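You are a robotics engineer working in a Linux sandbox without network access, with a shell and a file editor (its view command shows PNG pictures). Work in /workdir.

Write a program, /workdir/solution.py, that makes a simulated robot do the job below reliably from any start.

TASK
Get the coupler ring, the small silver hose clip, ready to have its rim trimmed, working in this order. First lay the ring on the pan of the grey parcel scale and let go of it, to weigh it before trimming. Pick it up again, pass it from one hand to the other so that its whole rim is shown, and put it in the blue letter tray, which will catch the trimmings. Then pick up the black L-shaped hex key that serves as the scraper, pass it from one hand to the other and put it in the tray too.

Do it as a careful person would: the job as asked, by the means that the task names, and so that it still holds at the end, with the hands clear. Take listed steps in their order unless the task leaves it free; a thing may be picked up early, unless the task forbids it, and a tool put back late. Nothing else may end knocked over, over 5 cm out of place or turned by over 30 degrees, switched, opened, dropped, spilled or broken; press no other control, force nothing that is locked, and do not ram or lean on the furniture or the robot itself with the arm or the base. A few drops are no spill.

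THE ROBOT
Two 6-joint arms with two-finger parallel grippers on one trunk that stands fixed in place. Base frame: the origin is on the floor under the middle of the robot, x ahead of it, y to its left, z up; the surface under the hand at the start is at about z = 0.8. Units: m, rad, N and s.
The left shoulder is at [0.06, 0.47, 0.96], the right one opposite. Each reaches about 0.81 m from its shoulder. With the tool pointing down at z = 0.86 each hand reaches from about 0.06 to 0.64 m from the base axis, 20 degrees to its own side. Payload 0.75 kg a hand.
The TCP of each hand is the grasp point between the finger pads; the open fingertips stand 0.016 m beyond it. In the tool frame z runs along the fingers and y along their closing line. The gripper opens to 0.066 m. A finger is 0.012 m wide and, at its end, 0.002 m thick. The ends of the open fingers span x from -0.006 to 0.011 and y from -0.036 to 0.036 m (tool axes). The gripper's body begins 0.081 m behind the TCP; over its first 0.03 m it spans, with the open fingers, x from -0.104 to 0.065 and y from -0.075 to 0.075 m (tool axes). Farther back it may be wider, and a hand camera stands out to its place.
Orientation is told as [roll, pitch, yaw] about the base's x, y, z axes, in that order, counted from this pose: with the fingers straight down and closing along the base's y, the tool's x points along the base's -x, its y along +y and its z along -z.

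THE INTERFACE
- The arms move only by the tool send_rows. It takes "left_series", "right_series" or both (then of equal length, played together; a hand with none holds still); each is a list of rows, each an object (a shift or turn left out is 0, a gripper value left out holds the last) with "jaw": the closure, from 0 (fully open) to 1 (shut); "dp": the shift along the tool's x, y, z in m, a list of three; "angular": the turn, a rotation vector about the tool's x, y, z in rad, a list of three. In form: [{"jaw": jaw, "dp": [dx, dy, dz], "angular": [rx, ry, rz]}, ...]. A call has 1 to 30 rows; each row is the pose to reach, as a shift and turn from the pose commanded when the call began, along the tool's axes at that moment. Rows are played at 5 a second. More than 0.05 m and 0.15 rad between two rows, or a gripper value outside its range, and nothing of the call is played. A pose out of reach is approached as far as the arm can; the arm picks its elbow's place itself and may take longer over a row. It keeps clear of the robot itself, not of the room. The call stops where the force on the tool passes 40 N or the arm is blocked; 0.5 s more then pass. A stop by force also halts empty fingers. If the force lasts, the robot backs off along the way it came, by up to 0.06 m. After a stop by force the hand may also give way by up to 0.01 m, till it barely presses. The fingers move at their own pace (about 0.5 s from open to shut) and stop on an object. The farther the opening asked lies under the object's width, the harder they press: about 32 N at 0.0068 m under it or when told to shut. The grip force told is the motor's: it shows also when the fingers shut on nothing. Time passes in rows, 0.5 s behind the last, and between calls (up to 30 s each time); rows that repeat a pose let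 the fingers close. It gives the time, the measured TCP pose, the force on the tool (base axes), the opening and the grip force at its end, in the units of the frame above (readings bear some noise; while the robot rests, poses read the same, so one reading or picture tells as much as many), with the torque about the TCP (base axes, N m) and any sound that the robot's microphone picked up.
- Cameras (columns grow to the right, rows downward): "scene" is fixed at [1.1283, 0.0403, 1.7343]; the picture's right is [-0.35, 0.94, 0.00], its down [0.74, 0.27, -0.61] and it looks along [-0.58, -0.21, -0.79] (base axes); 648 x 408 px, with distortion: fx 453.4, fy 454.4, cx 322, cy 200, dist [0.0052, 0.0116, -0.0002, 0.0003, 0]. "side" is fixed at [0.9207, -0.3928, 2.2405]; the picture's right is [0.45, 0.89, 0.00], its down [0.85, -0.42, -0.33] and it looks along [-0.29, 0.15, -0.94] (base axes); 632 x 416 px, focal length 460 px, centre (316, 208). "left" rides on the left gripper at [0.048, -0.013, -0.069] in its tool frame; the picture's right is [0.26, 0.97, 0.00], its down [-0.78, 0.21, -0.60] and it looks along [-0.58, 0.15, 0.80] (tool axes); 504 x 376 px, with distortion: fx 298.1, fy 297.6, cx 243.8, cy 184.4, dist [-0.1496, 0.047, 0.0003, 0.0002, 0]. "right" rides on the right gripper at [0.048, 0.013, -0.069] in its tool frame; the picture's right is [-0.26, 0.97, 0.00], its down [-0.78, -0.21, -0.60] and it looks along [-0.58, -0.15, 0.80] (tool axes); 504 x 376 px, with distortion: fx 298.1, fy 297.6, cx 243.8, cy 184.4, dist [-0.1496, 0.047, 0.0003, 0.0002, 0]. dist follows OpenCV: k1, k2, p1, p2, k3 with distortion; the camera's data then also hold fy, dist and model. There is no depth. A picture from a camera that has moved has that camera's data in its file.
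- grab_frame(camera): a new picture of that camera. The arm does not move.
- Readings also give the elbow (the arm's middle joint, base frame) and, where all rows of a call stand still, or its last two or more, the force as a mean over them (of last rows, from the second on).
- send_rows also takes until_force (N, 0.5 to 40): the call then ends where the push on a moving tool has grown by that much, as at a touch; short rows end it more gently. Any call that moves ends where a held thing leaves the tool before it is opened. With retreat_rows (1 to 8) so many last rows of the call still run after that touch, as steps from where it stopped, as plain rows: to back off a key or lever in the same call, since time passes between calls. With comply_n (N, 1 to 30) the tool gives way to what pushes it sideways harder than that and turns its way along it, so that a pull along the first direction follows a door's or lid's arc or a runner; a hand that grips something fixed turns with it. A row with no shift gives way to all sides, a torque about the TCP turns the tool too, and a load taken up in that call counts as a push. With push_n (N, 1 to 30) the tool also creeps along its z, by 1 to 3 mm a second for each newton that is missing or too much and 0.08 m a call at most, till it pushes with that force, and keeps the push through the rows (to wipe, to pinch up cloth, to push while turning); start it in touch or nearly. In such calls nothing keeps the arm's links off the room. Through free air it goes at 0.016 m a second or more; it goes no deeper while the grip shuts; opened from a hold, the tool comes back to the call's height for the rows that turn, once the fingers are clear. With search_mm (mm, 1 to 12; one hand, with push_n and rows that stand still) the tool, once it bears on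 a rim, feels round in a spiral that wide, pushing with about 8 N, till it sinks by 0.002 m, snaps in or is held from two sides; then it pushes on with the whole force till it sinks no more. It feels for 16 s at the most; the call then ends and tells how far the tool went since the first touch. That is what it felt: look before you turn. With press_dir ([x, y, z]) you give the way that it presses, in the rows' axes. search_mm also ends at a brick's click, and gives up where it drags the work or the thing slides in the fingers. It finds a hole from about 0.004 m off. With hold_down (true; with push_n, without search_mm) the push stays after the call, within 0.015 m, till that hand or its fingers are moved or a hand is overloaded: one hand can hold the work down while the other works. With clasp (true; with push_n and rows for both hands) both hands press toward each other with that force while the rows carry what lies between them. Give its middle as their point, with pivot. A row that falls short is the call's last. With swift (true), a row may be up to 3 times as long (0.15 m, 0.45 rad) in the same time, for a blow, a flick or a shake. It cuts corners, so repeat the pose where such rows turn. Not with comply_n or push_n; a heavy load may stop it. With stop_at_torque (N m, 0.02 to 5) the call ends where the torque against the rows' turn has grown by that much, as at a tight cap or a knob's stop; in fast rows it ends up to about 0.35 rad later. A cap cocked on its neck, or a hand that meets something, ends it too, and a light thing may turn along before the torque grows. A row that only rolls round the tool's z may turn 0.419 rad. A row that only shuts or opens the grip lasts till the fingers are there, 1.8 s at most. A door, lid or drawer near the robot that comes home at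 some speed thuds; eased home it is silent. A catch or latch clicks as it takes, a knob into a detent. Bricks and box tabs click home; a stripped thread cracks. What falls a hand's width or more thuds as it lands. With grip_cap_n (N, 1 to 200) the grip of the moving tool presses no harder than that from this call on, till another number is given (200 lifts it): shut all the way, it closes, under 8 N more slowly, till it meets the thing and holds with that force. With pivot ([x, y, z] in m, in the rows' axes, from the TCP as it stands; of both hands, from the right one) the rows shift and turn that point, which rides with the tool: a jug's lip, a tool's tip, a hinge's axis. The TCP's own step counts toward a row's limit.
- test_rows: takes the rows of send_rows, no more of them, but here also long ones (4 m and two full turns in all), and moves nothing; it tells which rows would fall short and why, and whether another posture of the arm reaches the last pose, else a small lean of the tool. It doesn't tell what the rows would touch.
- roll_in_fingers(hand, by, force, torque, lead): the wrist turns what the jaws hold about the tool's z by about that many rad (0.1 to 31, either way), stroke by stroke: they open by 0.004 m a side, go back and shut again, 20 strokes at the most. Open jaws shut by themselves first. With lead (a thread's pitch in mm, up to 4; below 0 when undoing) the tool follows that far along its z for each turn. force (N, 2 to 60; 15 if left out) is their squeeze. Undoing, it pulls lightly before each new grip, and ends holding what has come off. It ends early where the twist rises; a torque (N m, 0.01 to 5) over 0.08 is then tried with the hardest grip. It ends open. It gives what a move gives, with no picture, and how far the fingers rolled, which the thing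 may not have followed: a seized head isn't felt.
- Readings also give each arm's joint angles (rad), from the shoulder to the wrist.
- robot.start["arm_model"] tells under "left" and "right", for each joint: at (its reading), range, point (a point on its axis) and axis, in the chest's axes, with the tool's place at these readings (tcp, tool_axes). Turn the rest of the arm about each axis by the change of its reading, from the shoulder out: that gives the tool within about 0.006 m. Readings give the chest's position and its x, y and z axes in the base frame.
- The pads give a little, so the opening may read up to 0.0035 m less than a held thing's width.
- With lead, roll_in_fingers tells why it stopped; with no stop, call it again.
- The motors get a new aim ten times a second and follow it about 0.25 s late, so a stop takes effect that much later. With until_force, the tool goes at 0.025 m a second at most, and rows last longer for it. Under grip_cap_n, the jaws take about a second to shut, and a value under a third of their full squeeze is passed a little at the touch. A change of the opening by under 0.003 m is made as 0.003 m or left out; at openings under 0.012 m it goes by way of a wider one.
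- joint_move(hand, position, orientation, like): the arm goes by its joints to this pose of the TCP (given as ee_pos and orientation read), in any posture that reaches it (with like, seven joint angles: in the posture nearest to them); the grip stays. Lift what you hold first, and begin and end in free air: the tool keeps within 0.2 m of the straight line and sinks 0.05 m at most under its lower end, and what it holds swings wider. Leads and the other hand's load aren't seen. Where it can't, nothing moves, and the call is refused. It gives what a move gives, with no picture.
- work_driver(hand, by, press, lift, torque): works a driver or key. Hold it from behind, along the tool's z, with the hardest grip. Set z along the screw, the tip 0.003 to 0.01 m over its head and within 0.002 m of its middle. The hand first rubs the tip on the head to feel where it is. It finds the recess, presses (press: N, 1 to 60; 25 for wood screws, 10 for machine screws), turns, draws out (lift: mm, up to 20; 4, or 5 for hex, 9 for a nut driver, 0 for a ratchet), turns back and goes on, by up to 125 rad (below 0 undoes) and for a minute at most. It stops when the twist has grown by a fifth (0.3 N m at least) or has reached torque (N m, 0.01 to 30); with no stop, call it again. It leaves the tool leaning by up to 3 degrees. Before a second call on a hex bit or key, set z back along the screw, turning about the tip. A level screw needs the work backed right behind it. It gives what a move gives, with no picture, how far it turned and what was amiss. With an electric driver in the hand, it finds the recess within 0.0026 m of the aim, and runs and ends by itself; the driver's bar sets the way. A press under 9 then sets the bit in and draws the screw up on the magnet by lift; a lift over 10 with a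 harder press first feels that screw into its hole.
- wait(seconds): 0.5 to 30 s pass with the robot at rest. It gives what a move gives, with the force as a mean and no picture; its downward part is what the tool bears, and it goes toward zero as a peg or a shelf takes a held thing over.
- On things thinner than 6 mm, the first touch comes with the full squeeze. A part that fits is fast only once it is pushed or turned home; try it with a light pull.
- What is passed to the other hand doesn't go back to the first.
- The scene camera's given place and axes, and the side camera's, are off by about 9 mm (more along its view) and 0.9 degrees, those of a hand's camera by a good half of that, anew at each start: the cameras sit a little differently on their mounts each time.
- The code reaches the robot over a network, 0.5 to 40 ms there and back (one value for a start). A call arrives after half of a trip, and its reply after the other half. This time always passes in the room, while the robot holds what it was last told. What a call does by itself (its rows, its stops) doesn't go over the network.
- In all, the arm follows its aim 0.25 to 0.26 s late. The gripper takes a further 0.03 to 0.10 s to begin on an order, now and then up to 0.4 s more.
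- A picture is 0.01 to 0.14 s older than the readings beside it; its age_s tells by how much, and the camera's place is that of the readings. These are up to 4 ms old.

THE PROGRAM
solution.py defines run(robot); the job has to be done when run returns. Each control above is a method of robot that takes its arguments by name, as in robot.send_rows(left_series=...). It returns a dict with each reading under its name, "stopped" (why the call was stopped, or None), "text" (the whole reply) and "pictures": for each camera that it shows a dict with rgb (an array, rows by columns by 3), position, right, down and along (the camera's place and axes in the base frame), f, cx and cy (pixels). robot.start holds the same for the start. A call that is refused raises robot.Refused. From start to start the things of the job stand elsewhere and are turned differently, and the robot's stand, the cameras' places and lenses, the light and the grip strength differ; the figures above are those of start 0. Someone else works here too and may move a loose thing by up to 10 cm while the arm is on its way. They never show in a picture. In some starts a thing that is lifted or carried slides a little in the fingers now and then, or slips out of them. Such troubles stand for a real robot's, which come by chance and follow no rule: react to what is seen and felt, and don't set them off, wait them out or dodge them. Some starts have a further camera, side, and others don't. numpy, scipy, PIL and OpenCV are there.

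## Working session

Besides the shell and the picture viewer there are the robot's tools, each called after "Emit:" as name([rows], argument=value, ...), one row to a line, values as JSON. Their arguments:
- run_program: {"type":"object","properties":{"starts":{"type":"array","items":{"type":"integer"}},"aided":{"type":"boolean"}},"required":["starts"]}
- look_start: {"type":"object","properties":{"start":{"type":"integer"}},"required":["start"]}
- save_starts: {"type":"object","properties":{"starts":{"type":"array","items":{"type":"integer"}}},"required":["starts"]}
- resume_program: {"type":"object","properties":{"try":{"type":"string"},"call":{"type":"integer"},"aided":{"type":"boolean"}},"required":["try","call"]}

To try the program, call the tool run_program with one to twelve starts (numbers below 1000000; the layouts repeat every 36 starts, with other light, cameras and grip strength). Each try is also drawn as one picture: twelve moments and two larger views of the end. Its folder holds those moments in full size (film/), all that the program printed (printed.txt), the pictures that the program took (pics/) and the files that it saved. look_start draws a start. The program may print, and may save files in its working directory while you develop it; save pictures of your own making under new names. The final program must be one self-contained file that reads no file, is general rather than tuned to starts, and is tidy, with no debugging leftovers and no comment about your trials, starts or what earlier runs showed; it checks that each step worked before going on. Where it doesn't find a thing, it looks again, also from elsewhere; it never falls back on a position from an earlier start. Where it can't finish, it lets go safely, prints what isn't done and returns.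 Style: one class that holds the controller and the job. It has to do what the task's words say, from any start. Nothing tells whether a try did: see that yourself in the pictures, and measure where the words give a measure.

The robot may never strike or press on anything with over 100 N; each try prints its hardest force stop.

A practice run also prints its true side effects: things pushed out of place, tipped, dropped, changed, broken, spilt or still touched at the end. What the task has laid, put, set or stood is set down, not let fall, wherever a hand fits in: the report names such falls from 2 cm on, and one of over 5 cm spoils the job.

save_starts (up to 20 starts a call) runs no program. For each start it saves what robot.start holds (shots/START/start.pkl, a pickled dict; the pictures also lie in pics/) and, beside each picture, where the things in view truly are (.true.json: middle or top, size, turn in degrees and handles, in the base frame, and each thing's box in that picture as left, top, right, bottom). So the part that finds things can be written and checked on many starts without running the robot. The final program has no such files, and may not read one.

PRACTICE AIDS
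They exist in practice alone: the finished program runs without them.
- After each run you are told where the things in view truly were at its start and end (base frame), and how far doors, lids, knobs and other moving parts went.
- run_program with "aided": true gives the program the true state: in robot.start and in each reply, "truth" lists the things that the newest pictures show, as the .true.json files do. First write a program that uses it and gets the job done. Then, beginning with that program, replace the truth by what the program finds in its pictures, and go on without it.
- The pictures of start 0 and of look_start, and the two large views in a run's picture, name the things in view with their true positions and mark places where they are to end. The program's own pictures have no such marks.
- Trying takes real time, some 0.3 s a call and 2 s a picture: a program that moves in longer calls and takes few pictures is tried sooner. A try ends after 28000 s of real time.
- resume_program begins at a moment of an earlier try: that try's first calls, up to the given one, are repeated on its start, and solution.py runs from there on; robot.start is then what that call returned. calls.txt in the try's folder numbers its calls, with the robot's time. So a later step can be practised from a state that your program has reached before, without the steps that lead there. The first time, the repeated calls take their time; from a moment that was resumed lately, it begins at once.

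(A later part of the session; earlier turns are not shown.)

```bash
cd /workdir; ls runs/003_start0 runs/003_start0/pics | head -80; cut -c1-260 runs/003_start0/printed.txt | head -90
```

```text
runs/003_start0:
calls.txt
film
film.png
log.pkl
pics
printed.txt
solution.py

runs/003_start0/pics:
000_left.json
000_left.png
000_right.json
000_right.png
000_scene.json
000_scene.png
000_side.json
000_side.png
002_left.json
002_left.png
004_left.json
004_left.png
006_left.json
006_left.png
009_left.json
009_left.png
011_left.json
011_left.png
013_left.json
013_left.png
015_left.json
015_left.png
017_left.json
017_left.png
020_left.json
020_left.png
022_left.json
022_left.png
023_scene.json
023_scene.png
024_side.json
024_side.png
026_left.json
026_left.png
028_left.json
028_left.png
031_left.json
031_left.png
033_left.json
033_left.png
054_left.json
054_left.png
055_scene.json
055_scene.png
 left cmd [0.337 0.019 0.956] err mm [-0.7  0.3  7.7] deg [-0.9 -0.1 -0.1] F [-2.3, 3.3, 3.5] w 0.066 0.0 t 2.3 None
clock: 2.3
left_ee_pos: [0.3363, 0.0193, 0.9637]
left_orientation: [-0.006, -0.014, -1.021]
left_wrist_force: [-2.3, 3.3, 3.5]
left_ft_torque: [0.31, 0.1, 0.04]
left_gripper_width: 0.066
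left_grasp_force: 0.0
left_joint angles: [1.019, 0.635, 0.0, 0.944, 0.005, 1.548, -0.002]
left_elbow: [0.1781, 0.2777, 1.1661]
right_ee_pos: [0.3068, -0.2853, 1.174]
right_orientation: [-0.005, 0.005, 0.0]
right_wrist_force: [1.3, -0.2, -0.5]
right_ft_torque: [0.05, 0.09, 0.07]
right_gripper_width: 0.066
right_grasp_force: 0.0
right_joint angles: [0.644, -0.096, 0.0, 1.292, -0.002, 1.953, 0.642]
right_elbow: [0.0838, -0.452, 1.264]
left joints allow a turn about the tool's z of: [2.967, -2.967]
chest position: [-0.0, 0.0, 0.96]
chest axes: [[1.0, 0.0, 0.0], [0.0, 1.0, 0.0], [0.0, 0.0, 1.0]]
dict_keys(['stopped', 'text', 'clock', 'left_ee_pos', 'left_orientation', 'left_wrist_force', 'left_ft_torque', 'left_gripper_width', 'left_grasp_force', 'left_joint angles', 'left_elbow', 'right_ee_pos', 'right_orientation', 'right_wrist_force', 'right_ft_tor
taken dict_keys(['stopped', 'text', 'taken', 'truth', 'pictures'])
 left cmd [0.337 0.019 0.956] err mm [-0.1  0.7  6.3] deg [-0.5 -0.3 -0.1] F [-5.4, 7.4, 0.2] w 0.046 0.1 t 3.2 None
 left cmd [0.337 0.019 0.956] err mm [-0.1  0.8  5.8] deg [-0.4 -0.3 -0.1] F [-7.6, 14.1, -2.6] w 0.026 0.0 t 4.2 None
 left cmd [0.337 0.019 0.956] err mm [0.  0.6 5.7] deg [-0.4 -0.3 -0.1] F [-5.1, 7.0, 1.5] w 0.013 0.0 t 5.2 None
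 left cmd [0.337 0.019 0.956] err mm [-0.2  0.4  5.1] deg [-0.6 -0.3 -0.1] F [1.8, -4.2, 4.0] w 0.0 24.5 t 6.2 None
 left cmd [0.337 0.019 0.956] err mm [0.1 0.7 4.9] deg [-0.5 -0.3 -0.1] F [5.7, -8.5, 3.7] w 0.066 0.0 t 7.8 None
 left cmd [0.337 0.019 0.906] err mm [ 0.8 -0.3  9. ] deg [-0.8 -0.4 -0.1] F [2.2, -1.1, 4.9] w 0.066 0.1 t 8.8 None
 left cmd [0.337 0.019 0.876] err mm [ 1.2 -1.6 10.8] deg [-0.9 -0.4 -0.1] F [2.1, -1.9, 4.5] w 0.066 0.1 t 9.6 None
 left cmd [0.337 0.019 0.856] err mm [ 1.4 -2.3  9.3] deg [-0.9 -0.4 -0.1] F [1.5, -2.2, 5.5] w 0.066 0.1 t 10.4 None
 left cmd [0.337 0.019 0.841] err mm [ 1.2 -1.9  8.6] deg [-0.9 -0.4  0.1] F [2.6, -2.8, 5.7] w 0.066 0.1 t 11.2 None
 left cmd [0.337 0.019 0.856] err mm [-1.3  1.5 -3.7] deg [ 0.3  0.5 -0.4] F [-8.0, 11.6, -3.2] w 0.066 0.0 t 13.3 None
 left cmd [0.337 0.019 0.856] err mm [-0.3  1.1 -1.8] deg [ 0.3  0.2 -0.1] F [-6.1, 11.5, -2.3] w 0.066 0.1 t 15.3 None
 left cmd [0.337 0.019 0.856] err mm [-0.1  0.2 -2. ] deg [0.  0.1 0.5] F [-0.8, 0.7, -1.9] w 0.066 0.0 t 19.7 None
 left cmd [0.337 0.019 0.856] err mm [  0.    2.2 -11.5] deg [1.5 1.  0.3] F [9.2, -14.0, -6.2] w 0.066 0.0 t 21.9 None
 left cmd [0.337 0.019 0.886] err mm [-1.3  0.2  4.3] deg [-0.8 -0.3 -0.2] F [-11.6, 17.5, -1.0] w 0.066 0.0 t 23.4 None
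 left cmd [0.337 0.119 0.856] err mm [-2.9 -0.9 -9. ] deg [ 0.8  1.1 -0.2] F [10.2, -14.6, -3.2] w 0.066 0.1 t 24.8 None
 left cmd [0.337 0.119 0.84 ] err mm [-1.4 -2.1  3. ] deg [-0.4  0.1 -0.2] F [2.8, -5.4, 2.2] w 0.066 0.1 t 25.5 None
 left cmd [0.337 0.119 0.836] err mm [-0.4 -3.   6.1] deg [-0.7 -0.1 -0.2] F [2.0, -3.8, 5.1] w 0.066 0.1 t 26.3 None
 left cmd [0.337 0.119 0.832] err mm [ 0.2 -3.2  8.6] deg [-1.  -0.3 -0.2] F [1.2, -2.8, 6.6] w 0.066 0.1 t 27.0 None
 left cmd [0.337 0.119 0.828] err mm [ 0.5 -3.2  9.3] deg [-1.  -0.3 -0.2] F [1.0, -3.6, 6.1] w 0.066 0.1 t 27.8 None
 left cmd [0.337 0.119 0.824] err mm [ 0.3 -2.8  8.6] deg [-0.9 -0.4 -0.2] F [1.0, -3.2, 6.6] w 0.066 0.0 t 28.5 None
 left cmd [0.337 0.119 0.82 ] err mm [ 0.7 -3.   8.9] deg [-1.  -0.3 -0.2] F [1.6, -3.6, 5.9] w 0.066 0.0 t 29.2 None
 left cmd [0.337 0.119 0.816] err mm [ 0.6 -3.2  8.5] deg [-1.  -0.3 -0.2] F [1.8, -3.0, 5.3] w 0.066 0.2 t 30.0 None
 left cmd [0.337 0.119 0.812] err mm [ 1.  -3.4  9. ] deg [-1.  -0.3 -0.2] F [2.2, -3.3, 5.8] w 0.066 0.0 t 30.7 None
 left cmd [0.337 0.119 0.808] err mm [ 0.9 -3.6  9.2] deg [-1.  -0.3 -0.2] F [0.7, -2.6, 6.8] w 0.066 0.1 t 31.5 None
 left cmd [0.337 0.119 0.804] err mm [ 1.1 -3.7 12.8] deg [-1.2 -0.3 -0.5] F [4.4, -6.2, 16.2] w 0.0659 0.1 t 32.2 None
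 left cmd [0.337 0.119 0.8  ] err mm [ 1.2 -3.9 16.7] deg [-1.2 -0.3 -0.7] F [1.4, 0.7, 21.9] w 0.0659 0.0 t 32.9 None
 left cmd [0.337 0.119 0.796] err mm [ 1.3 -4.  20.7] deg [-1.3 -0.3 -1. ] F [-0.1, 2.9, 26.8] w 0.0659 0.0 t 33.7 None
 left cmd [0.337 0.119 0.792] err mm [ 1.8 -4.3 24.8] deg [-1.4 -0.5 -1.5] F [-2.5, 4.7, 35.3] w 0.0659 0.0 t 34.4 None
 left cmd [0.337 0.119 0.788] err mm [ 1.4 -4.5 29. ] deg [-1.6 -0.5 -1.8] F [-1.9, 1.8, 1.0] w 0.066 0.0 t 35.5 stopped in row 1 (left hand): the force on the tool passed its limit at 48 N (the readings are from after the stop); the commanded pose is now the 
 left cmd [0.337 0.119 0.784] err mm [ 1.4 -4.5 33.1] deg [-1.5 -0.6 -1.8] F [-5.3, 7.6, 3.9] w 0.066 0.1 t 36.2 None
 left cmd [0.337 0.119 0.906] err mm [-3.3  1.1 14.3] deg [-0.3  0.4 -1.8] F [1.3, 0.3, -8.7] w 0.066 0.1 t 37.9 None
left hand would fall short: row 1 (row 1: the arm is stretched; short by 0.365 m and 0.0 rad; no clear posture reaches the last pose from here)
```

```bash
cd /workdir; cat > dev/mont.py <<'E'
import sys, cv2, numpy as np, glob, os
def mont(files,out,cols=4,scale=1.,size=(504,376)):
    ims=[]
    for f in files:
        im=cv2.imread(f) if isinstance(f,str) else f
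        im=cv2.resize(im,(int(size[0]*scale),int(size[1]*scale)),interpolation=cv2.INTER_AREA if scale<1 else cv2.INTER_CUBIC)
        if isinstance(f,str): cv2.putText(im,os.path.basename(f)[:-4],(4,16),0,0.5,(0,255,255),1)
        ims.append(im)
    while len(ims)%cols: ims.append(np.zeros_like(ims[0]))
    cv2.imwrite(out,np.vstack([np.hstack(ims[r:r+cols]) for r in range(0,len(ims),cols)]))
if __name__=='__main__':
    mont(sys.argv[4:],sys.argv[1],int(sys.argv[2]),float(sys.argv[3]))
E
python3 dev/mont.py v/a.png 4 1 runs/003_start0/pics/0{02,04,06,09,11,15,17,20,22,26,28,33}_left.png; sed -n 1,12p runs/003_start0/calls.txt | cut -c1-200; sed -n 22,23p runs/003_start0/printed.txt
```

```text
1 2.3 s send_rows
2 2.3 s grab_frame
3 3.2 s send_rows
4 3.3 s grab_frame
5 4.2 s send_rows
6 4.3 s grab_frame
7 5.2 s send_rows
8 5.3 s grab_frame
9 6.2 s send_rows
10 6.3 s grab_frame
11 7.8 s send_rows
12 7.9 s grab_frame
dict_keys(['stopped', 'text', 'clock', 'left_ee_pos', 'left_orientation', 'left_wrist_force', 'left_ft_torque', 'left_gripper_width', 'left_grasp_force', 'left_joint angles', 'left_elbow', 'right_ee_pos', 'right_orientation', 'right_wrist_force', 'right_ft_torque', 'right_gripper_width', 'right_grasp_force', 'right_joint angles', 'right_elbow', "left joints allow a turn about the tool's z of", 'chest position', 'chest axes', 'truth', 'pictures']) []
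taken dict_keys(['stopped', 'text', 'taken', 'truth', 'pictures'])
```

View /workdir/v/a.png

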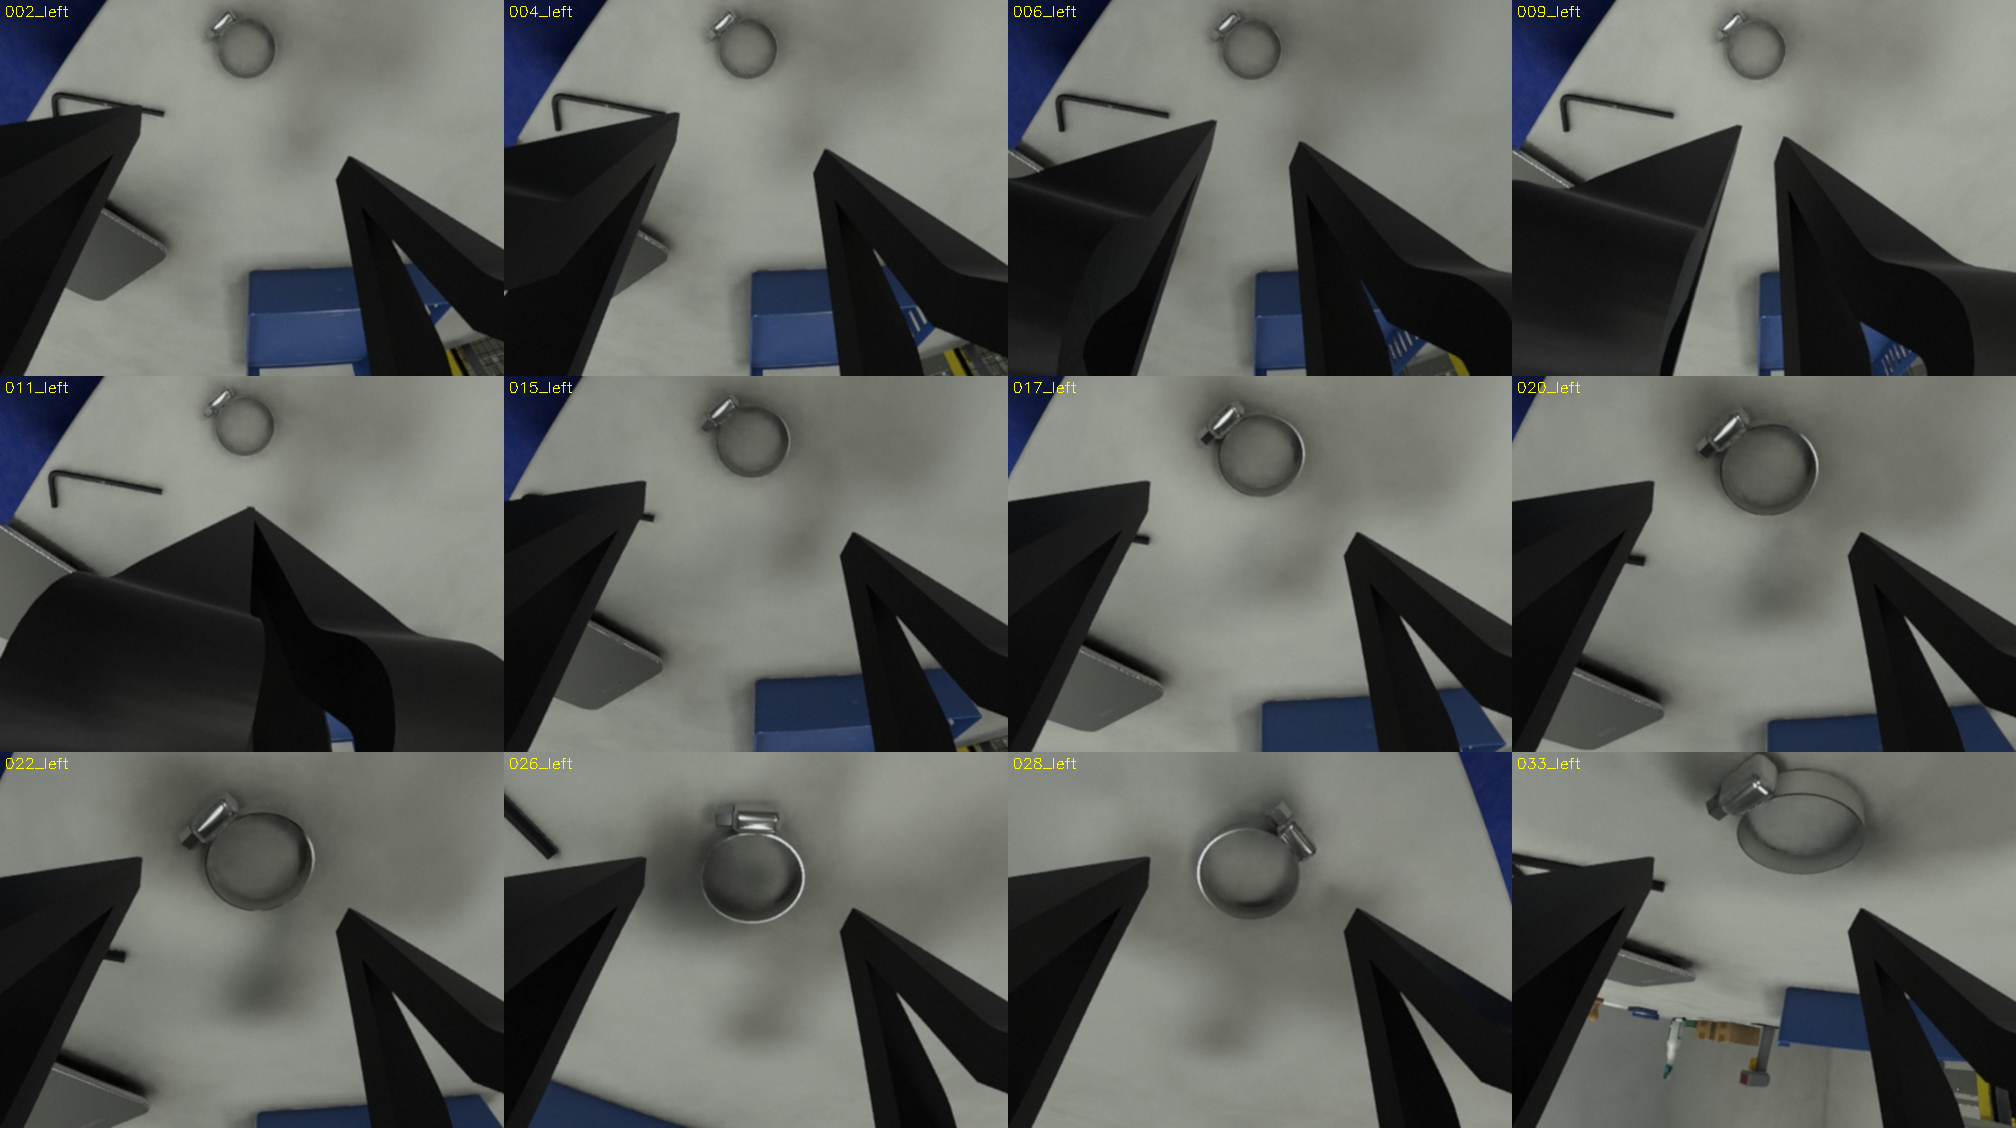

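```bash
cd /workdir; python3 -c "
import cv2, numpy as np
P='runs/003_start0/pics/'
def crop(f,x0,y0,w,h,k,g=1.):
    im=cv2.imread(P+f)[y0:y0+h,x0:x0+w]
    im=(255*(im/255.)**g).astype(np.uint8)
    return cv2.resize(im,None,fx=k,fy=k,interpolation=cv2.INTER_CUBIC)
a=np.hstack([crop('022_left.png',165,25,160,150,4),crop('026_left.png',165,35,160,150,4),crop('033_left.png',185,0,160,150,4)])
b=np.hstack([crop('022_left.png',60,90,160,150,4,.5),crop('022_left.png',300,140,160,150,4,.5),crop('009_left.png',170,110,160,150,4,.5)])
cv2.imwrite('v/a.png',np.vstack([a,b]))
"
python3 -c "
import pickle
L=pickle.load(open('/workdir/runs/003_start0/log.pkl','rb'))
for t,r,c in L:
    if t=='pic':
        print(r['taken'],[(x['name'],x.get('box')) for x in r['truth']])
"
```

```text
 [('hose clip', None), ('parcel scale pan', None), ('rack letter tray', None), ('hex key', None), ('parcel scale', None), ('parcel scale tare button', None)]
 [('hose clip', None), ('parcel scale pan', None), ('rack letter tray', None), ('hex key', None), ('parcel scale', None), ('parcel scale tare button', None)]
 [('hose clip', None), ('parcel scale pan', None), ('rack letter tray', None), ('hex key', None), ('parcel scale', None), ('parcel scale tare button', None)]
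 [('hose clip', None), ('parcel scale pan', None), ('rack letter tray', None), ('hex key', None), ('parcel scale', None), ('parcel scale tare button', None)]
 [('hose clip', None), ('parcel scale pan', None), ('rack letter tray', None), ('hex key', None), ('parcel scale', None), ('parcel scale tare button', None)]
 [('hose clip', None), ('parcel scale pan', None), ('rack letter tray', None), ('hex key', None), ('parcel scale', None), ('parcel scale tare button', None)]
 [('hose clip', None), ('parcel scale pan', None), ('rack letter tray', None), ('hex key', None), ('parcel scale', None), ('parcel scale tare button', None)]
 [('hose clip', None), ('parcel scale pan', None), ('rack letter tray', None), ('hex key', None), ('parcel scale', None), ('parcel scale tare button', None)]
 [('hose clip', None), ('parcel scale pan', None), ('rack letter tray', None), ('hex key', None), ('parcel scale', None), ('parcel scale tare button', None), ('letter tray', None)]
 [('hose clip', None), ('parcel scale pan', None), ('rack letter tray', None), ('hex key', None), ('parcel scale', None), ('parcel scale tare button', None), ('letter tray', None)]
 [('hose clip', None), ('parcel scale pan', None), ('rack letter tray', None), ('hex key', None), ('parcel scale', None), ('parcel scale tare button', None), ('letter tray', None)]
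 [('hose clip', None), ('parcel scale pan', None), ('rack letter tray', None), ('hex key', None), ('parcel scale', None), ('parcel scale tare button', None), ('letter tray', None)]
 [('hose clip', None), ('parcel scale pan', None), ('rack letter tray', None), ('hex key', None), ('parcel scale', None), ('parcel scale tare button', None)]
 [('hose clip', None), ('parcel scale pan', None), ('rack letter tray', None), ('hex key', None), ('parcel scale', None), ('parcel scale tare button', None)]
 [('hose clip', None), ('parcel scale pan', None), ('rack letter tray', None), ('hex key', None), ('parcel scale', None), ('parcel scale tare button', None)]
 [('hose clip', None), ('parcel scale pan', None), ('rack letter tray', None), ('hex key', None), ('parcel scale', None), ('parcel scale tare button', None)]
 [('hose clip', None), ('parcel scale pan', None), ('rack letter tray', None), ('hex key', None), ('parcel scale tare button', None), ('parcel scale', None)]
 [('hose clip', None), ('parcel scale pan', None), ('rack letter tray', None), ('hex key', None), ('parcel scale tare button', None), ('parcel scale', None)]
```

View /workdir/v/a.png

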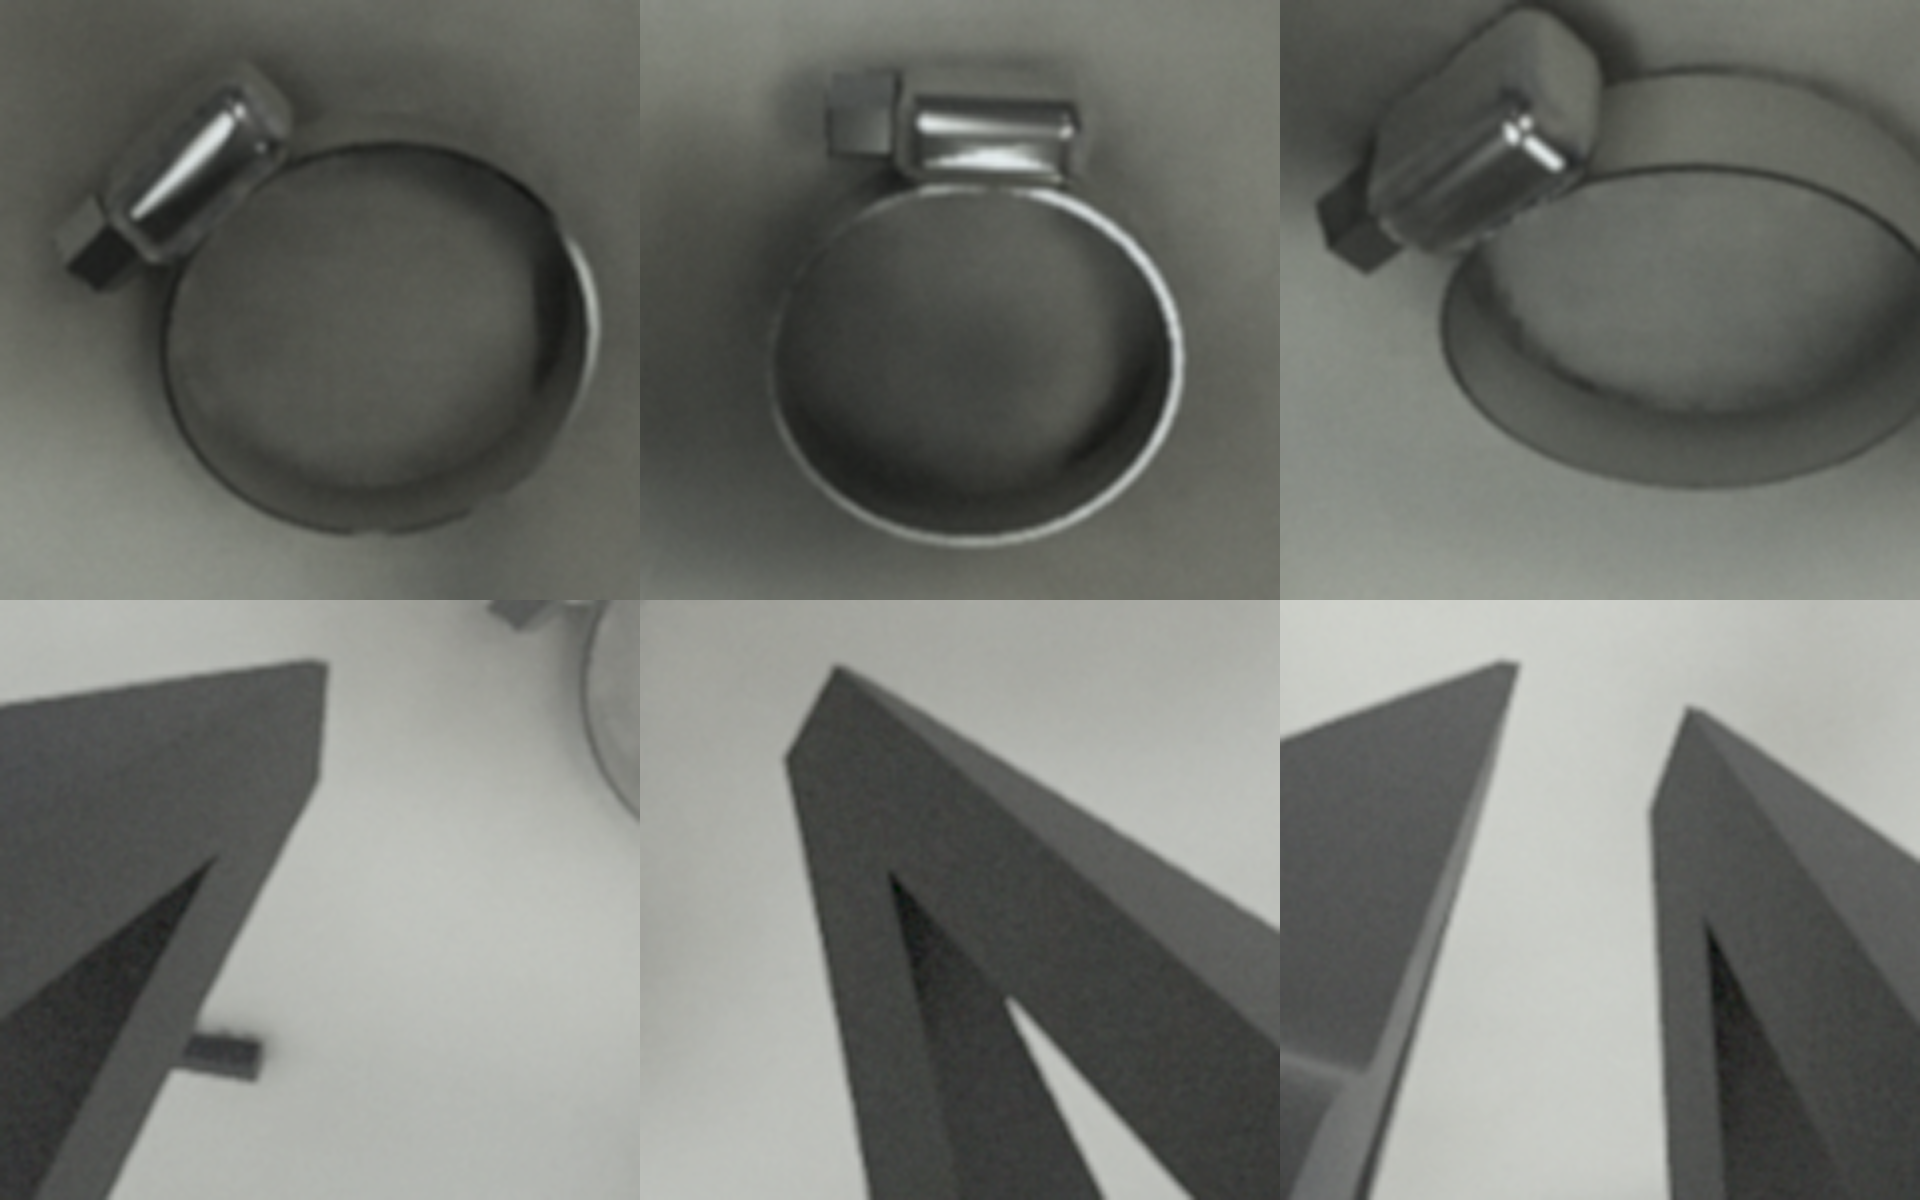

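```bash
cd /workdir/dev; cat > fing.py <<'E'
import numpy as np, cv2, pickle
from scipy.spatial.transform import Rotation as Rot
from scipy.ndimage import map_coordinates
from scipy.optimize import least_squares
DOWN=np.diag([-1.,1.,-1.])
def pose(r,h): return np.array(r[h+'_ee_pos']),Rot.from_euler('xyz',r[h+'_orientation']).as_matrix()@DOWN
# nominal mounts
for h in ('left','right'):
    A=[];Pp=[]
    for i in range(36):
        s=pickle.load(open(f'../shots/{i}/start.pkl','rb')); p,R=pose(s,h); c=s['pictures'][h]
        Pp.append(R.T@(c['position']-p)); A.append(np.array([c['right'],c['down'],c['along']])@R)
    print(h,np.mean(Pp,0).round(5),np.std(Pp,0).round(5)); print(np.mean(A,0).round(4),np.std(A,0).max())
    print(c['f'],c['cx'],c['cy'],c['dist'])
for i in range(0,36,5):
    s=pickle.load(open(f'../shots/{i}/start.pkl','rb'))
    print([(k,c['f'],c['cx'],c['cy'],c.get('dist')) for k,c in s['pictures'].items() if k in('left','right')])
E
python3 fing.py; cd ..; python3 dev/mont.py v/a.png 4 1 $(for i in 1 5 7 9 10 11 13 14 25 26 28 32; do echo shots/$i/pics/000_right.png; done)
```

```text
left [ 0.04785 -0.01265 -0.06962] [0.00101 0.00084 0.00095]
[[ 2.563e-01  9.666e-01 -1.000e-04]
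 [-7.758e-01  2.057e-01 -5.966e-01]
 [-5.766e-01  1.530e-01  8.026e-01]] 0.0011436474133096658
298.1 243.8 184.4 [-0.1496  0.047   0.0003  0.0002  0.    ]
right [ 0.04793  0.01277 -0.06893] [0.00072 0.00062 0.00019]
[[-0.256   0.9667  0.    ]
 [-0.7758 -0.2054 -0.5967]
 [-0.5768 -0.1528  0.8025]] 0.0010374019269236668
298.1 243.8 184.4 [-0.1496  0.047   0.0003  0.0002  0.    ]
[('right', 298.1, 243.8, 184.4, array([-0.1496,  0.047 ,  0.0003,  0.0002,  0.    ])), ('left', 298.1, 243.8, 184.4, array([-0.1496,  0.047 ,  0.0003,  0.0002,  0.    ]))]
[('right', 298.1, 243.8, 184.4, array([-0.1496,  0.047 ,  0.0003,  0.0002,  0.    ])), ('left', 298.1, 243.8, 184.4, array([-0.1496,  0.047 ,  0.0003,  0.0002,  0.    ]))]
[('right', 298.1, 243.8, 184.4, array([-0.1496,  0.047 ,  0.0003,  0.0002,  0.    ])), ('left', 298.1, 243.8, 184.4, array([-0.1496,  0.047 ,  0.0003,  0.0002,  0.    ]))]
[('right', 298.1, 243.8, 184.4, array([-0.1496,  0.047 ,  0.0003,  0.0002,  0.    ])), ('left', 298.1, 243.8, 184.4, array([-0.1496,  0.047 ,  0.0003,  0.0002,  0.    ]))]
[('right', 298.1, 243.8, 184.4, array([-0.1496,  0.047 ,  0.0003,  0.0002,  0.    ])), ('left', 298.1, 243.8, 184.4, array([-0.1496,  0.047 ,  0.0003,  0.0002,  0.    ]))]
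[('right', 298.1, 243.8, 184.4, array([-0.1496,  0.047 ,  0.0003,  0.0002,  0.    ])), ('left', 298.1, 243.8, 184.4, array([-0.1496,  0.047 ,  0.0003,  0.0002,  0.    ]))]
[('right', 298.1, 243.8, 184.4, array([-0.1496,  0.047 ,  0.0003,  0.0002,  0.    ])), ('left', 298.1, 243.8, 184.4, array([-0.1496,  0.047 ,  0.0003,  0.0002,  0.    ]))]
[('right', 298.1, 243.8, 184.4, array([-0.1496,  0.047 ,  0.0003,  0.0002,  0.    ])), ('left', 298.1, 243.8, 184.4, array([-0.1496,  0.047 ,  0.0003,  0.0002,  0.    ]))]
```

View /workdir/v/a.png

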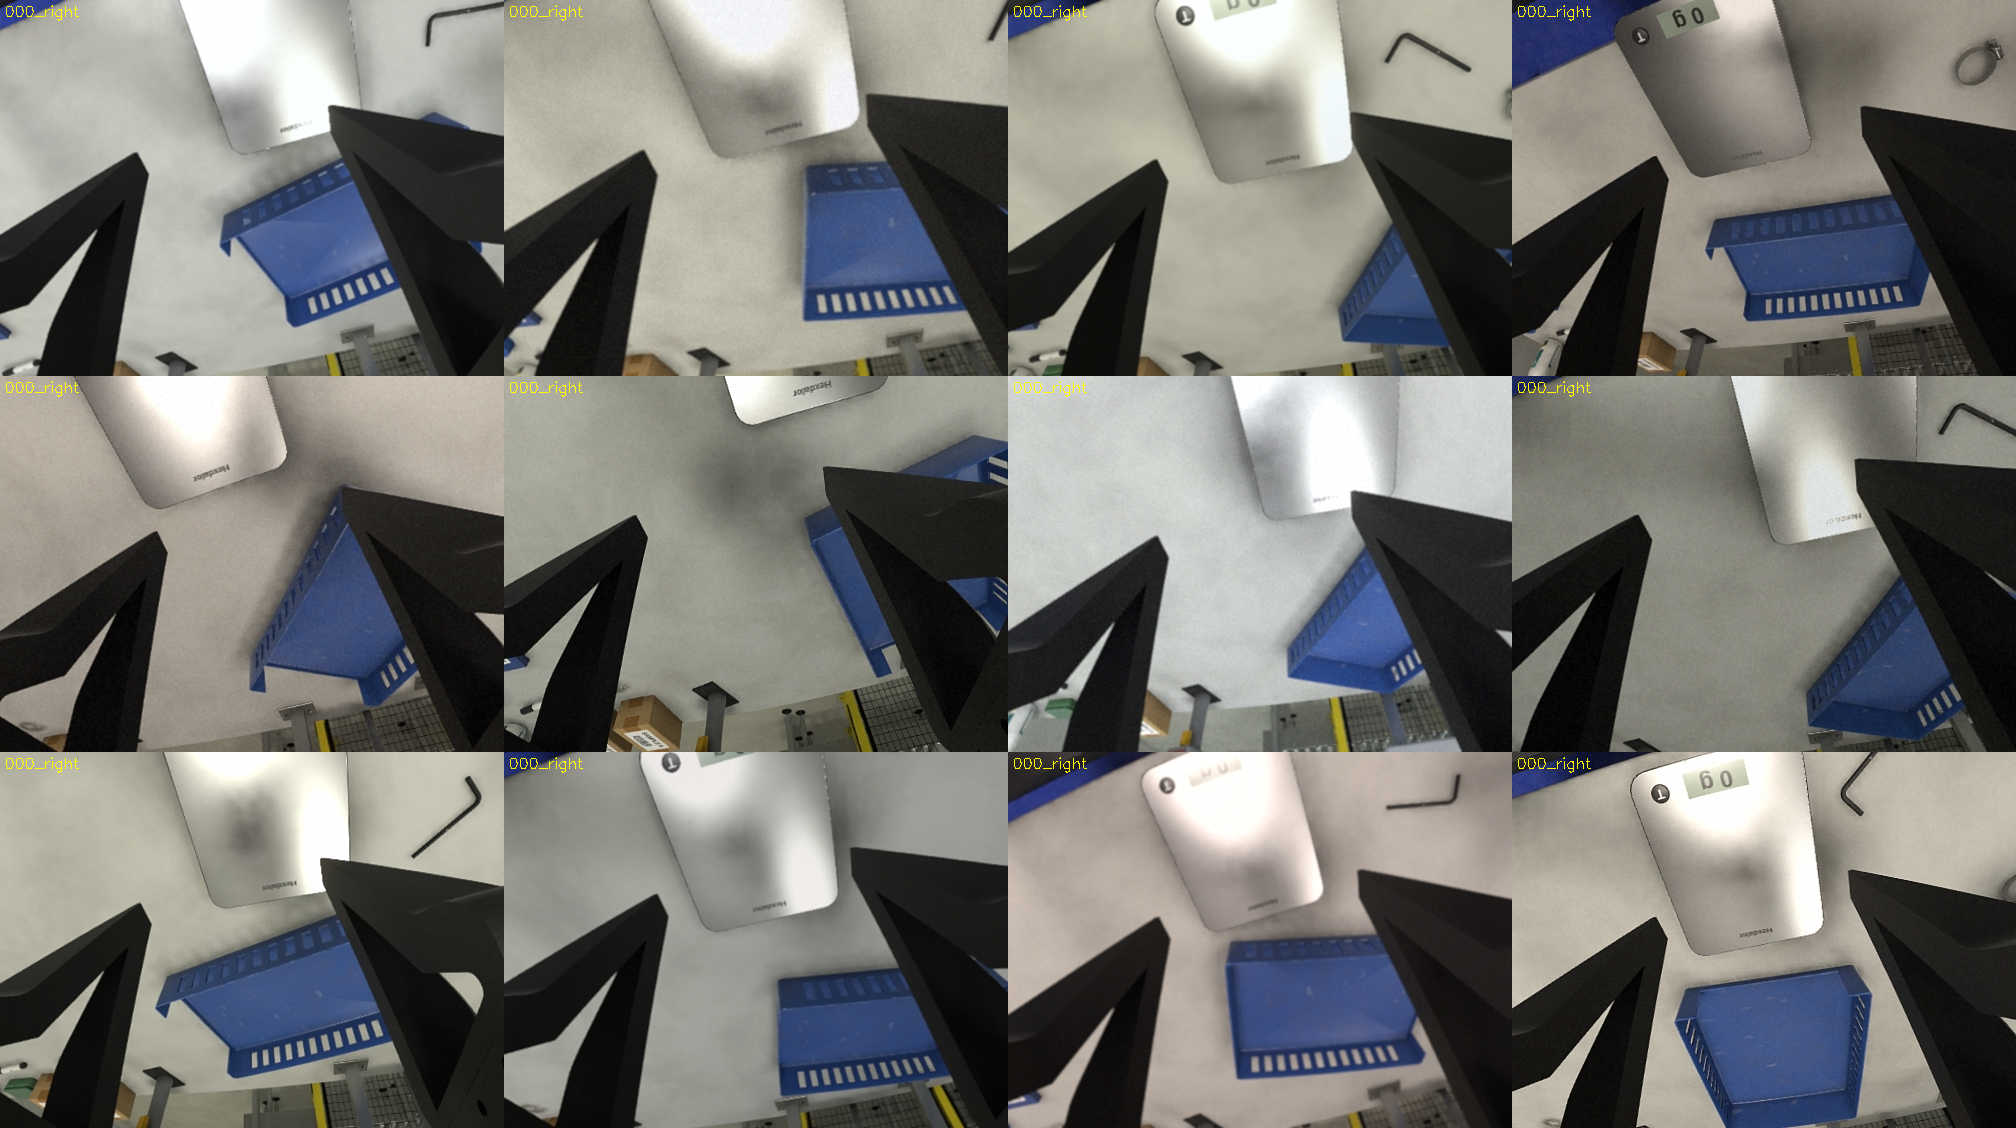

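```bash
cd /workdir/dev; cat > fing.py <<'E'
import numpy as np, cv2, pickle
from scipy.spatial.transform import Rotation as Rot
from scipy.ndimage import map_coordinates, gaussian_filter
from scipy.optimize import least_squares
def rv(v): return Rot.from_rotvec(v).as_matrix()
def ortho(A):
    u,_,v=np.linalg.svd(A); return u@v
M={'left':(np.array([.0479,-.0127,-.069]),ortho(np.array([[.2562,.9666,0],[-.7758,.2056,-.5966],[-.5767,.1529,.8026]]))),
   'right':(np.array([.0479,.0127,-.069]),ortho(np.array([[-.2562,.9666,0],[-.7758,-.2056,-.5966],[-.5767,-.1529,.8026]])))}
K=np.array([[298.1,0,243.8],[0,297.6,184.4],[0,0,1]]);D=np.array([-.1496,.047,.0003,.0002,0])
def proj(X,h,x):
    p,A=M[h]; c=(X-p-x[:3])@(rv(x[3:])@A).T
    return cv2.projectPoints(c,np.zeros(3),np.zeros(3),K,D)[0][:,0]
def segs(m,w):
    # m: xa,za,xb,zb, yi, slope_b, xd,yd,zd, sx,sy
    xa,za,xb,zb,yi,sb,xd,yd,zd,sx,sy=m
    out=[]
    for s in(-1,1):
        y=w/2+yi
        A=np.array([xa,s*y,za]);B=np.array([xb,s*y,zb]);C=B+.03*np.array([-sb,0,-1]);Dd=np.array([xd,s*(y+yd),zd]);E=Dd+.022*np.array([sx,s*sy,-1])
        out+= [(A,B),(B,C),(Dd,E)]
    return out
def pts(m,w,n=10):
    t=np.linspace(.12,.88,n)[:,None]
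    S=segs(m,w)
    return np.vstack([a+(b-a)*t for a,b in S]),np.vstack([np.tile((b-a)/np.linalg.norm(b-a),(n,1)) for a,b in S])
SIGN=np.repeat([1,1,-1,-1,-1,1],10)
def normals(X,T,h,x):
    u=proj(X,h,x);t=proj(X+1e-4*T,h,x)-u;t/=np.linalg.norm(t,axis=1)[:,None]
    return u,np.c_[t[:,1],-t[:,0]]*SIGN[:,None]
def samp(g,u): return map_coordinates(g,[u[...,1],u[...,0]],order=1,mode='nearest')
def edges(g,u,n,w):
    s=np.arange(-w,w+.01,.25)
    q=u[:,None]+n[:,None]*s[None,:,None]
    d=samp(g,q+n[:,None]*.7)-samp(g,q-n[:,None]*.7)
    k=d.argmax(1); return q[np.arange(len(u)),k],d.max(1)
m=np.array([.006,.016,-.006,.016,0,.2,.006,.0015,.016,.2,.27])
data=[]
for h in M:
    for i in range(36):
        data.append((h,.066,cv2.imread(f'../shots/{i}/pics/000_{h}.png'),len(data)))
for f,w in(('004',.0462),('006',.0264)):
    data.append(('left',w,cv2.imread(f'../runs/003_start0/pics/{f}_left.png'),0))
G=[gaussian_filter(d[2].max(2).astype(float),.7) for d in data]
G=[np.sqrt(g) for g in G]
xs=np.zeros((72,6))
rng=np.random.default_rng(0)
for j,(h,w,im,k) in enumerate(data[:72]):
    X,T=pts(m,w);u,n=normals(X,T,h,np.zeros(6)); g=gaussian_filter(G[j],2)
    best=[]
    for sl in(slice(0,30),slice(30,60)):
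        sh=np.mgrid[-40:41,-40:41].reshape(2,-1).T
        q=u[sl][None]+sh[:,None]
        sc=np.clip(samp(g,q+n[sl]*2)-samp(g,q-n[sl]*2),-1,2).sum(1)
        best.append(u[sl]+sh[sc.argmax()])
    tgt=np.vstack(best)
    xs[j]=least_squares(lambda x:np.r_[(proj(X,h,x)-tgt).ravel()/5,x[:3]/.003,x[3:]/.005],np.zeros(6),x_scale=1e-3).x
from scipy.sparse import lil_matrix
for it,w_ in enumerate((10,6,3,2)):
    obs=[]
    for j,(h,w,im,k) in enumerate(data):
        X,T=pts(m,w);u,n=normals(X,T,h,xs[k]); q,c=edges(G[j]**2,u,n,w_); obs.append((q,n,c>8))
    def res(v):
        mm=v[:11];x=v[11:].reshape(72,6);r=[]
        for (h,w,im,k),(q,n,ok) in zip(data,obs):
            e=((proj(pts(mm,w)[0],h,x[k])-q)*n).sum(1)*ok
            r.append(e/.5/(1+(e/1.)**2)**.25)
        return np.r_[np.concatenate(r),(x/np.r_[[.003]*3,[.005]*3]).ravel(),(mm[1]-mm[3])/1e-4,(mm[1]-mm[8])/1e-4,(mm[0]-mm[6])/1e-4]
    n=len(data);Sp=lil_matrix((60*n+432+3,11+432));Sp[:60*n,:11]=1;Sp[-3:,:11]=1
    for j,d in enumerate(data): Sp[60*j:60*j+60,11+6*d[3]:17+6*d[3]]=1
    for j in range(432): Sp[60*n+j,11+j]=1
    sc=np.r_[[1e-3]*5,.03,[1e-3]*3,.03,.03,np.tile([1e-3]*3+[.003]*3,72)]
    o=least_squares(res,np.r_[m,xs.ravel()],jac_sparsity=Sp,x_scale=sc,max_nfev=25)
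    m=o.x[:11];xs=o.x[11:].reshape(72,6)
    r=o.fun[:60*n].reshape(n,60)*.5
    print(m.round(5),'rms',np.sqrt((r**2).mean()),np.sqrt((r**2).mean(1)).max(),'xs',xs.mean(0).round(4),xs.std(0).round(4))
print(np.sqrt((r**2).mean(1)).round(2)); print(xs[0]); print(np.abs(xs).max(0))
pickle.dump((m,xs),open('fing.pkl','wb'))
E
time python3 fing.py
```

```text
[ 9.7400e-03  1.7600e-02 -1.3000e-03  1.7580e-02  2.0000e-04  1.7454e-01
  9.7100e-03 -1.6200e-03  1.7650e-02  2.3268e-01  3.2116e-01] rms 0.39303760295711493 1.0450444913527488 xs [-0.      0.0004  0.     -0.0038 -0.0015 -0.0011] [0.0039 0.0035 0.0055 0.0046 0.0102 0.0128]
[ 9.5100e-03  1.7590e-02 -1.4900e-03  1.7660e-02  2.2000e-04  1.7388e-01
  9.5100e-03 -2.1700e-03  1.7580e-02  2.2980e-01  3.6228e-01] rms 0.35243873800769415 0.9043860764868641 xs [-0.      0.0005  0.     -0.0034 -0.0012 -0.0012] [0.004  0.0035 0.0055 0.0037 0.0107 0.0105]
[ 9.5600e-03  1.7480e-02 -1.4000e-03  1.7560e-02  1.8000e-04  1.7494e-01
  9.5700e-03 -2.1600e-03  1.7470e-02  2.3183e-01  3.5531e-01] rms 0.32726518912028174 0.9063282581096014 xs [-0.      0.0004  0.     -0.0034 -0.0012 -0.0012] [0.004  0.0035 0.0055 0.0038 0.0105 0.0106]
[ 9.5800e-03  1.7510e-02 -1.4300e-03  1.7590e-02  1.9000e-04  1.7455e-01
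  9.5800e-03 -2.2400e-03  1.7510e-02  2.3033e-01  3.6062e-01] rms 0.32010828947707876 0.8687033220336817 xs [-0.      0.0005  0.     -0.0034 -0.0012 -0.0012] [0.004  0.0035 0.0055 0.0037 0.0104 0.0106]
[0.44 0.34 0.25 0.25 0.26 0.18 0.29 0.26 0.23 0.24 0.33 0.33 0.4  0.3
 0.22 0.35 0.29 0.3  0.46 0.29 0.32 0.38 0.26 0.31 0.23 0.25 0.23 0.32
 0.27 0.2  0.21 0.26 0.21 0.3  0.2  0.26 0.35 0.34 0.41 0.24 0.2  0.21
 0.31 0.31 0.29 0.27 0.32 0.35 0.29 0.31 0.27 0.33 0.27 0.24 0.28 0.31
 0.3  0.27 0.3  0.31 0.66 0.32 0.24 0.31 0.23 0.32 0.29 0.23 0.32 0.28
 0.26 0.35 0.53 0.87]
[-0.0012756   0.00156594  0.00320854 -0.01298999  0.00855751  0.01151746]
[0.0108611  0.00874375 0.01192841 0.01298999 0.02312504 0.02273208]
real	0m21.794s
user	0m20.265s
sys	0m0.442s
```

```bash
cd /workdir/dev; cat > ov.py <<'E'
import numpy as np, cv2, pickle
from scipy.spatial.transform import Rotation as Rot
from mont import mont
exec(open('fing.py').read().split('def segs')[0])
DOWN=np.diag([-1.,1.,-1.])
m,xs=pickle.load(open('fing.pkl','rb'))
L=pickle.load(open('../runs/003_start0/log.pkl','rb'))
def rect(c,size,yaw,z):
    a=np.radians(yaw);R=np.array([[np.cos(a),-np.sin(a)],[np.sin(a),np.cos(a)]])
    q=np.array([[1,1],[1,-1],[-1,-1],[-1,1],[1,1]])*np.array(size[:2])/2
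    q=np.vstack([np.linspace(q[i],q[i+1],30) for i in range(4)])
    return np.c_[q@R.T+c[:2],np.full(len(q),z)]
ims=[]
for t,r,c in L:
    if t.startswith('go'): last=r
    elif 'left' in r['pictures']:
        p=np.array(last['left_ee_pos']);R=Rot.from_euler('xyz',last['left_orientation']).as_matrix()@DOWN
        im=r['pictures']['left']['rgb'][...,::-1].copy()
        T={t['name']:t for t in r['truth']}
        for n,z in(('hose clip',.812),('hex key',.8025),('parcel scale',.818)):
            X=rect(T[n]['centre'],T[n]['size'],T[n]['yaw'],z)
            for u in proj((X-p)@R,'left',xs[0]):
                if abs(u).max()<1e3: cv2.circle(im,tuple(u.round().astype(int)),0,(0,0,255),-1)
        X=rect([.751,-.181],[.255,.345],48,.865)
        for u in proj((X-p)@R,'left',xs[0]):
            if abs(u).max()<1e3: cv2.circle(im,tuple(u.round().astype(int)),1,(0,255,255),-1)
        ims.append(im)
mont([ims[i] for i in(0,3,6,7,9,10,11,12,13)],'../v/a.png',3,1.2)
E
python3 ov.py
```

```text
(no output)
```

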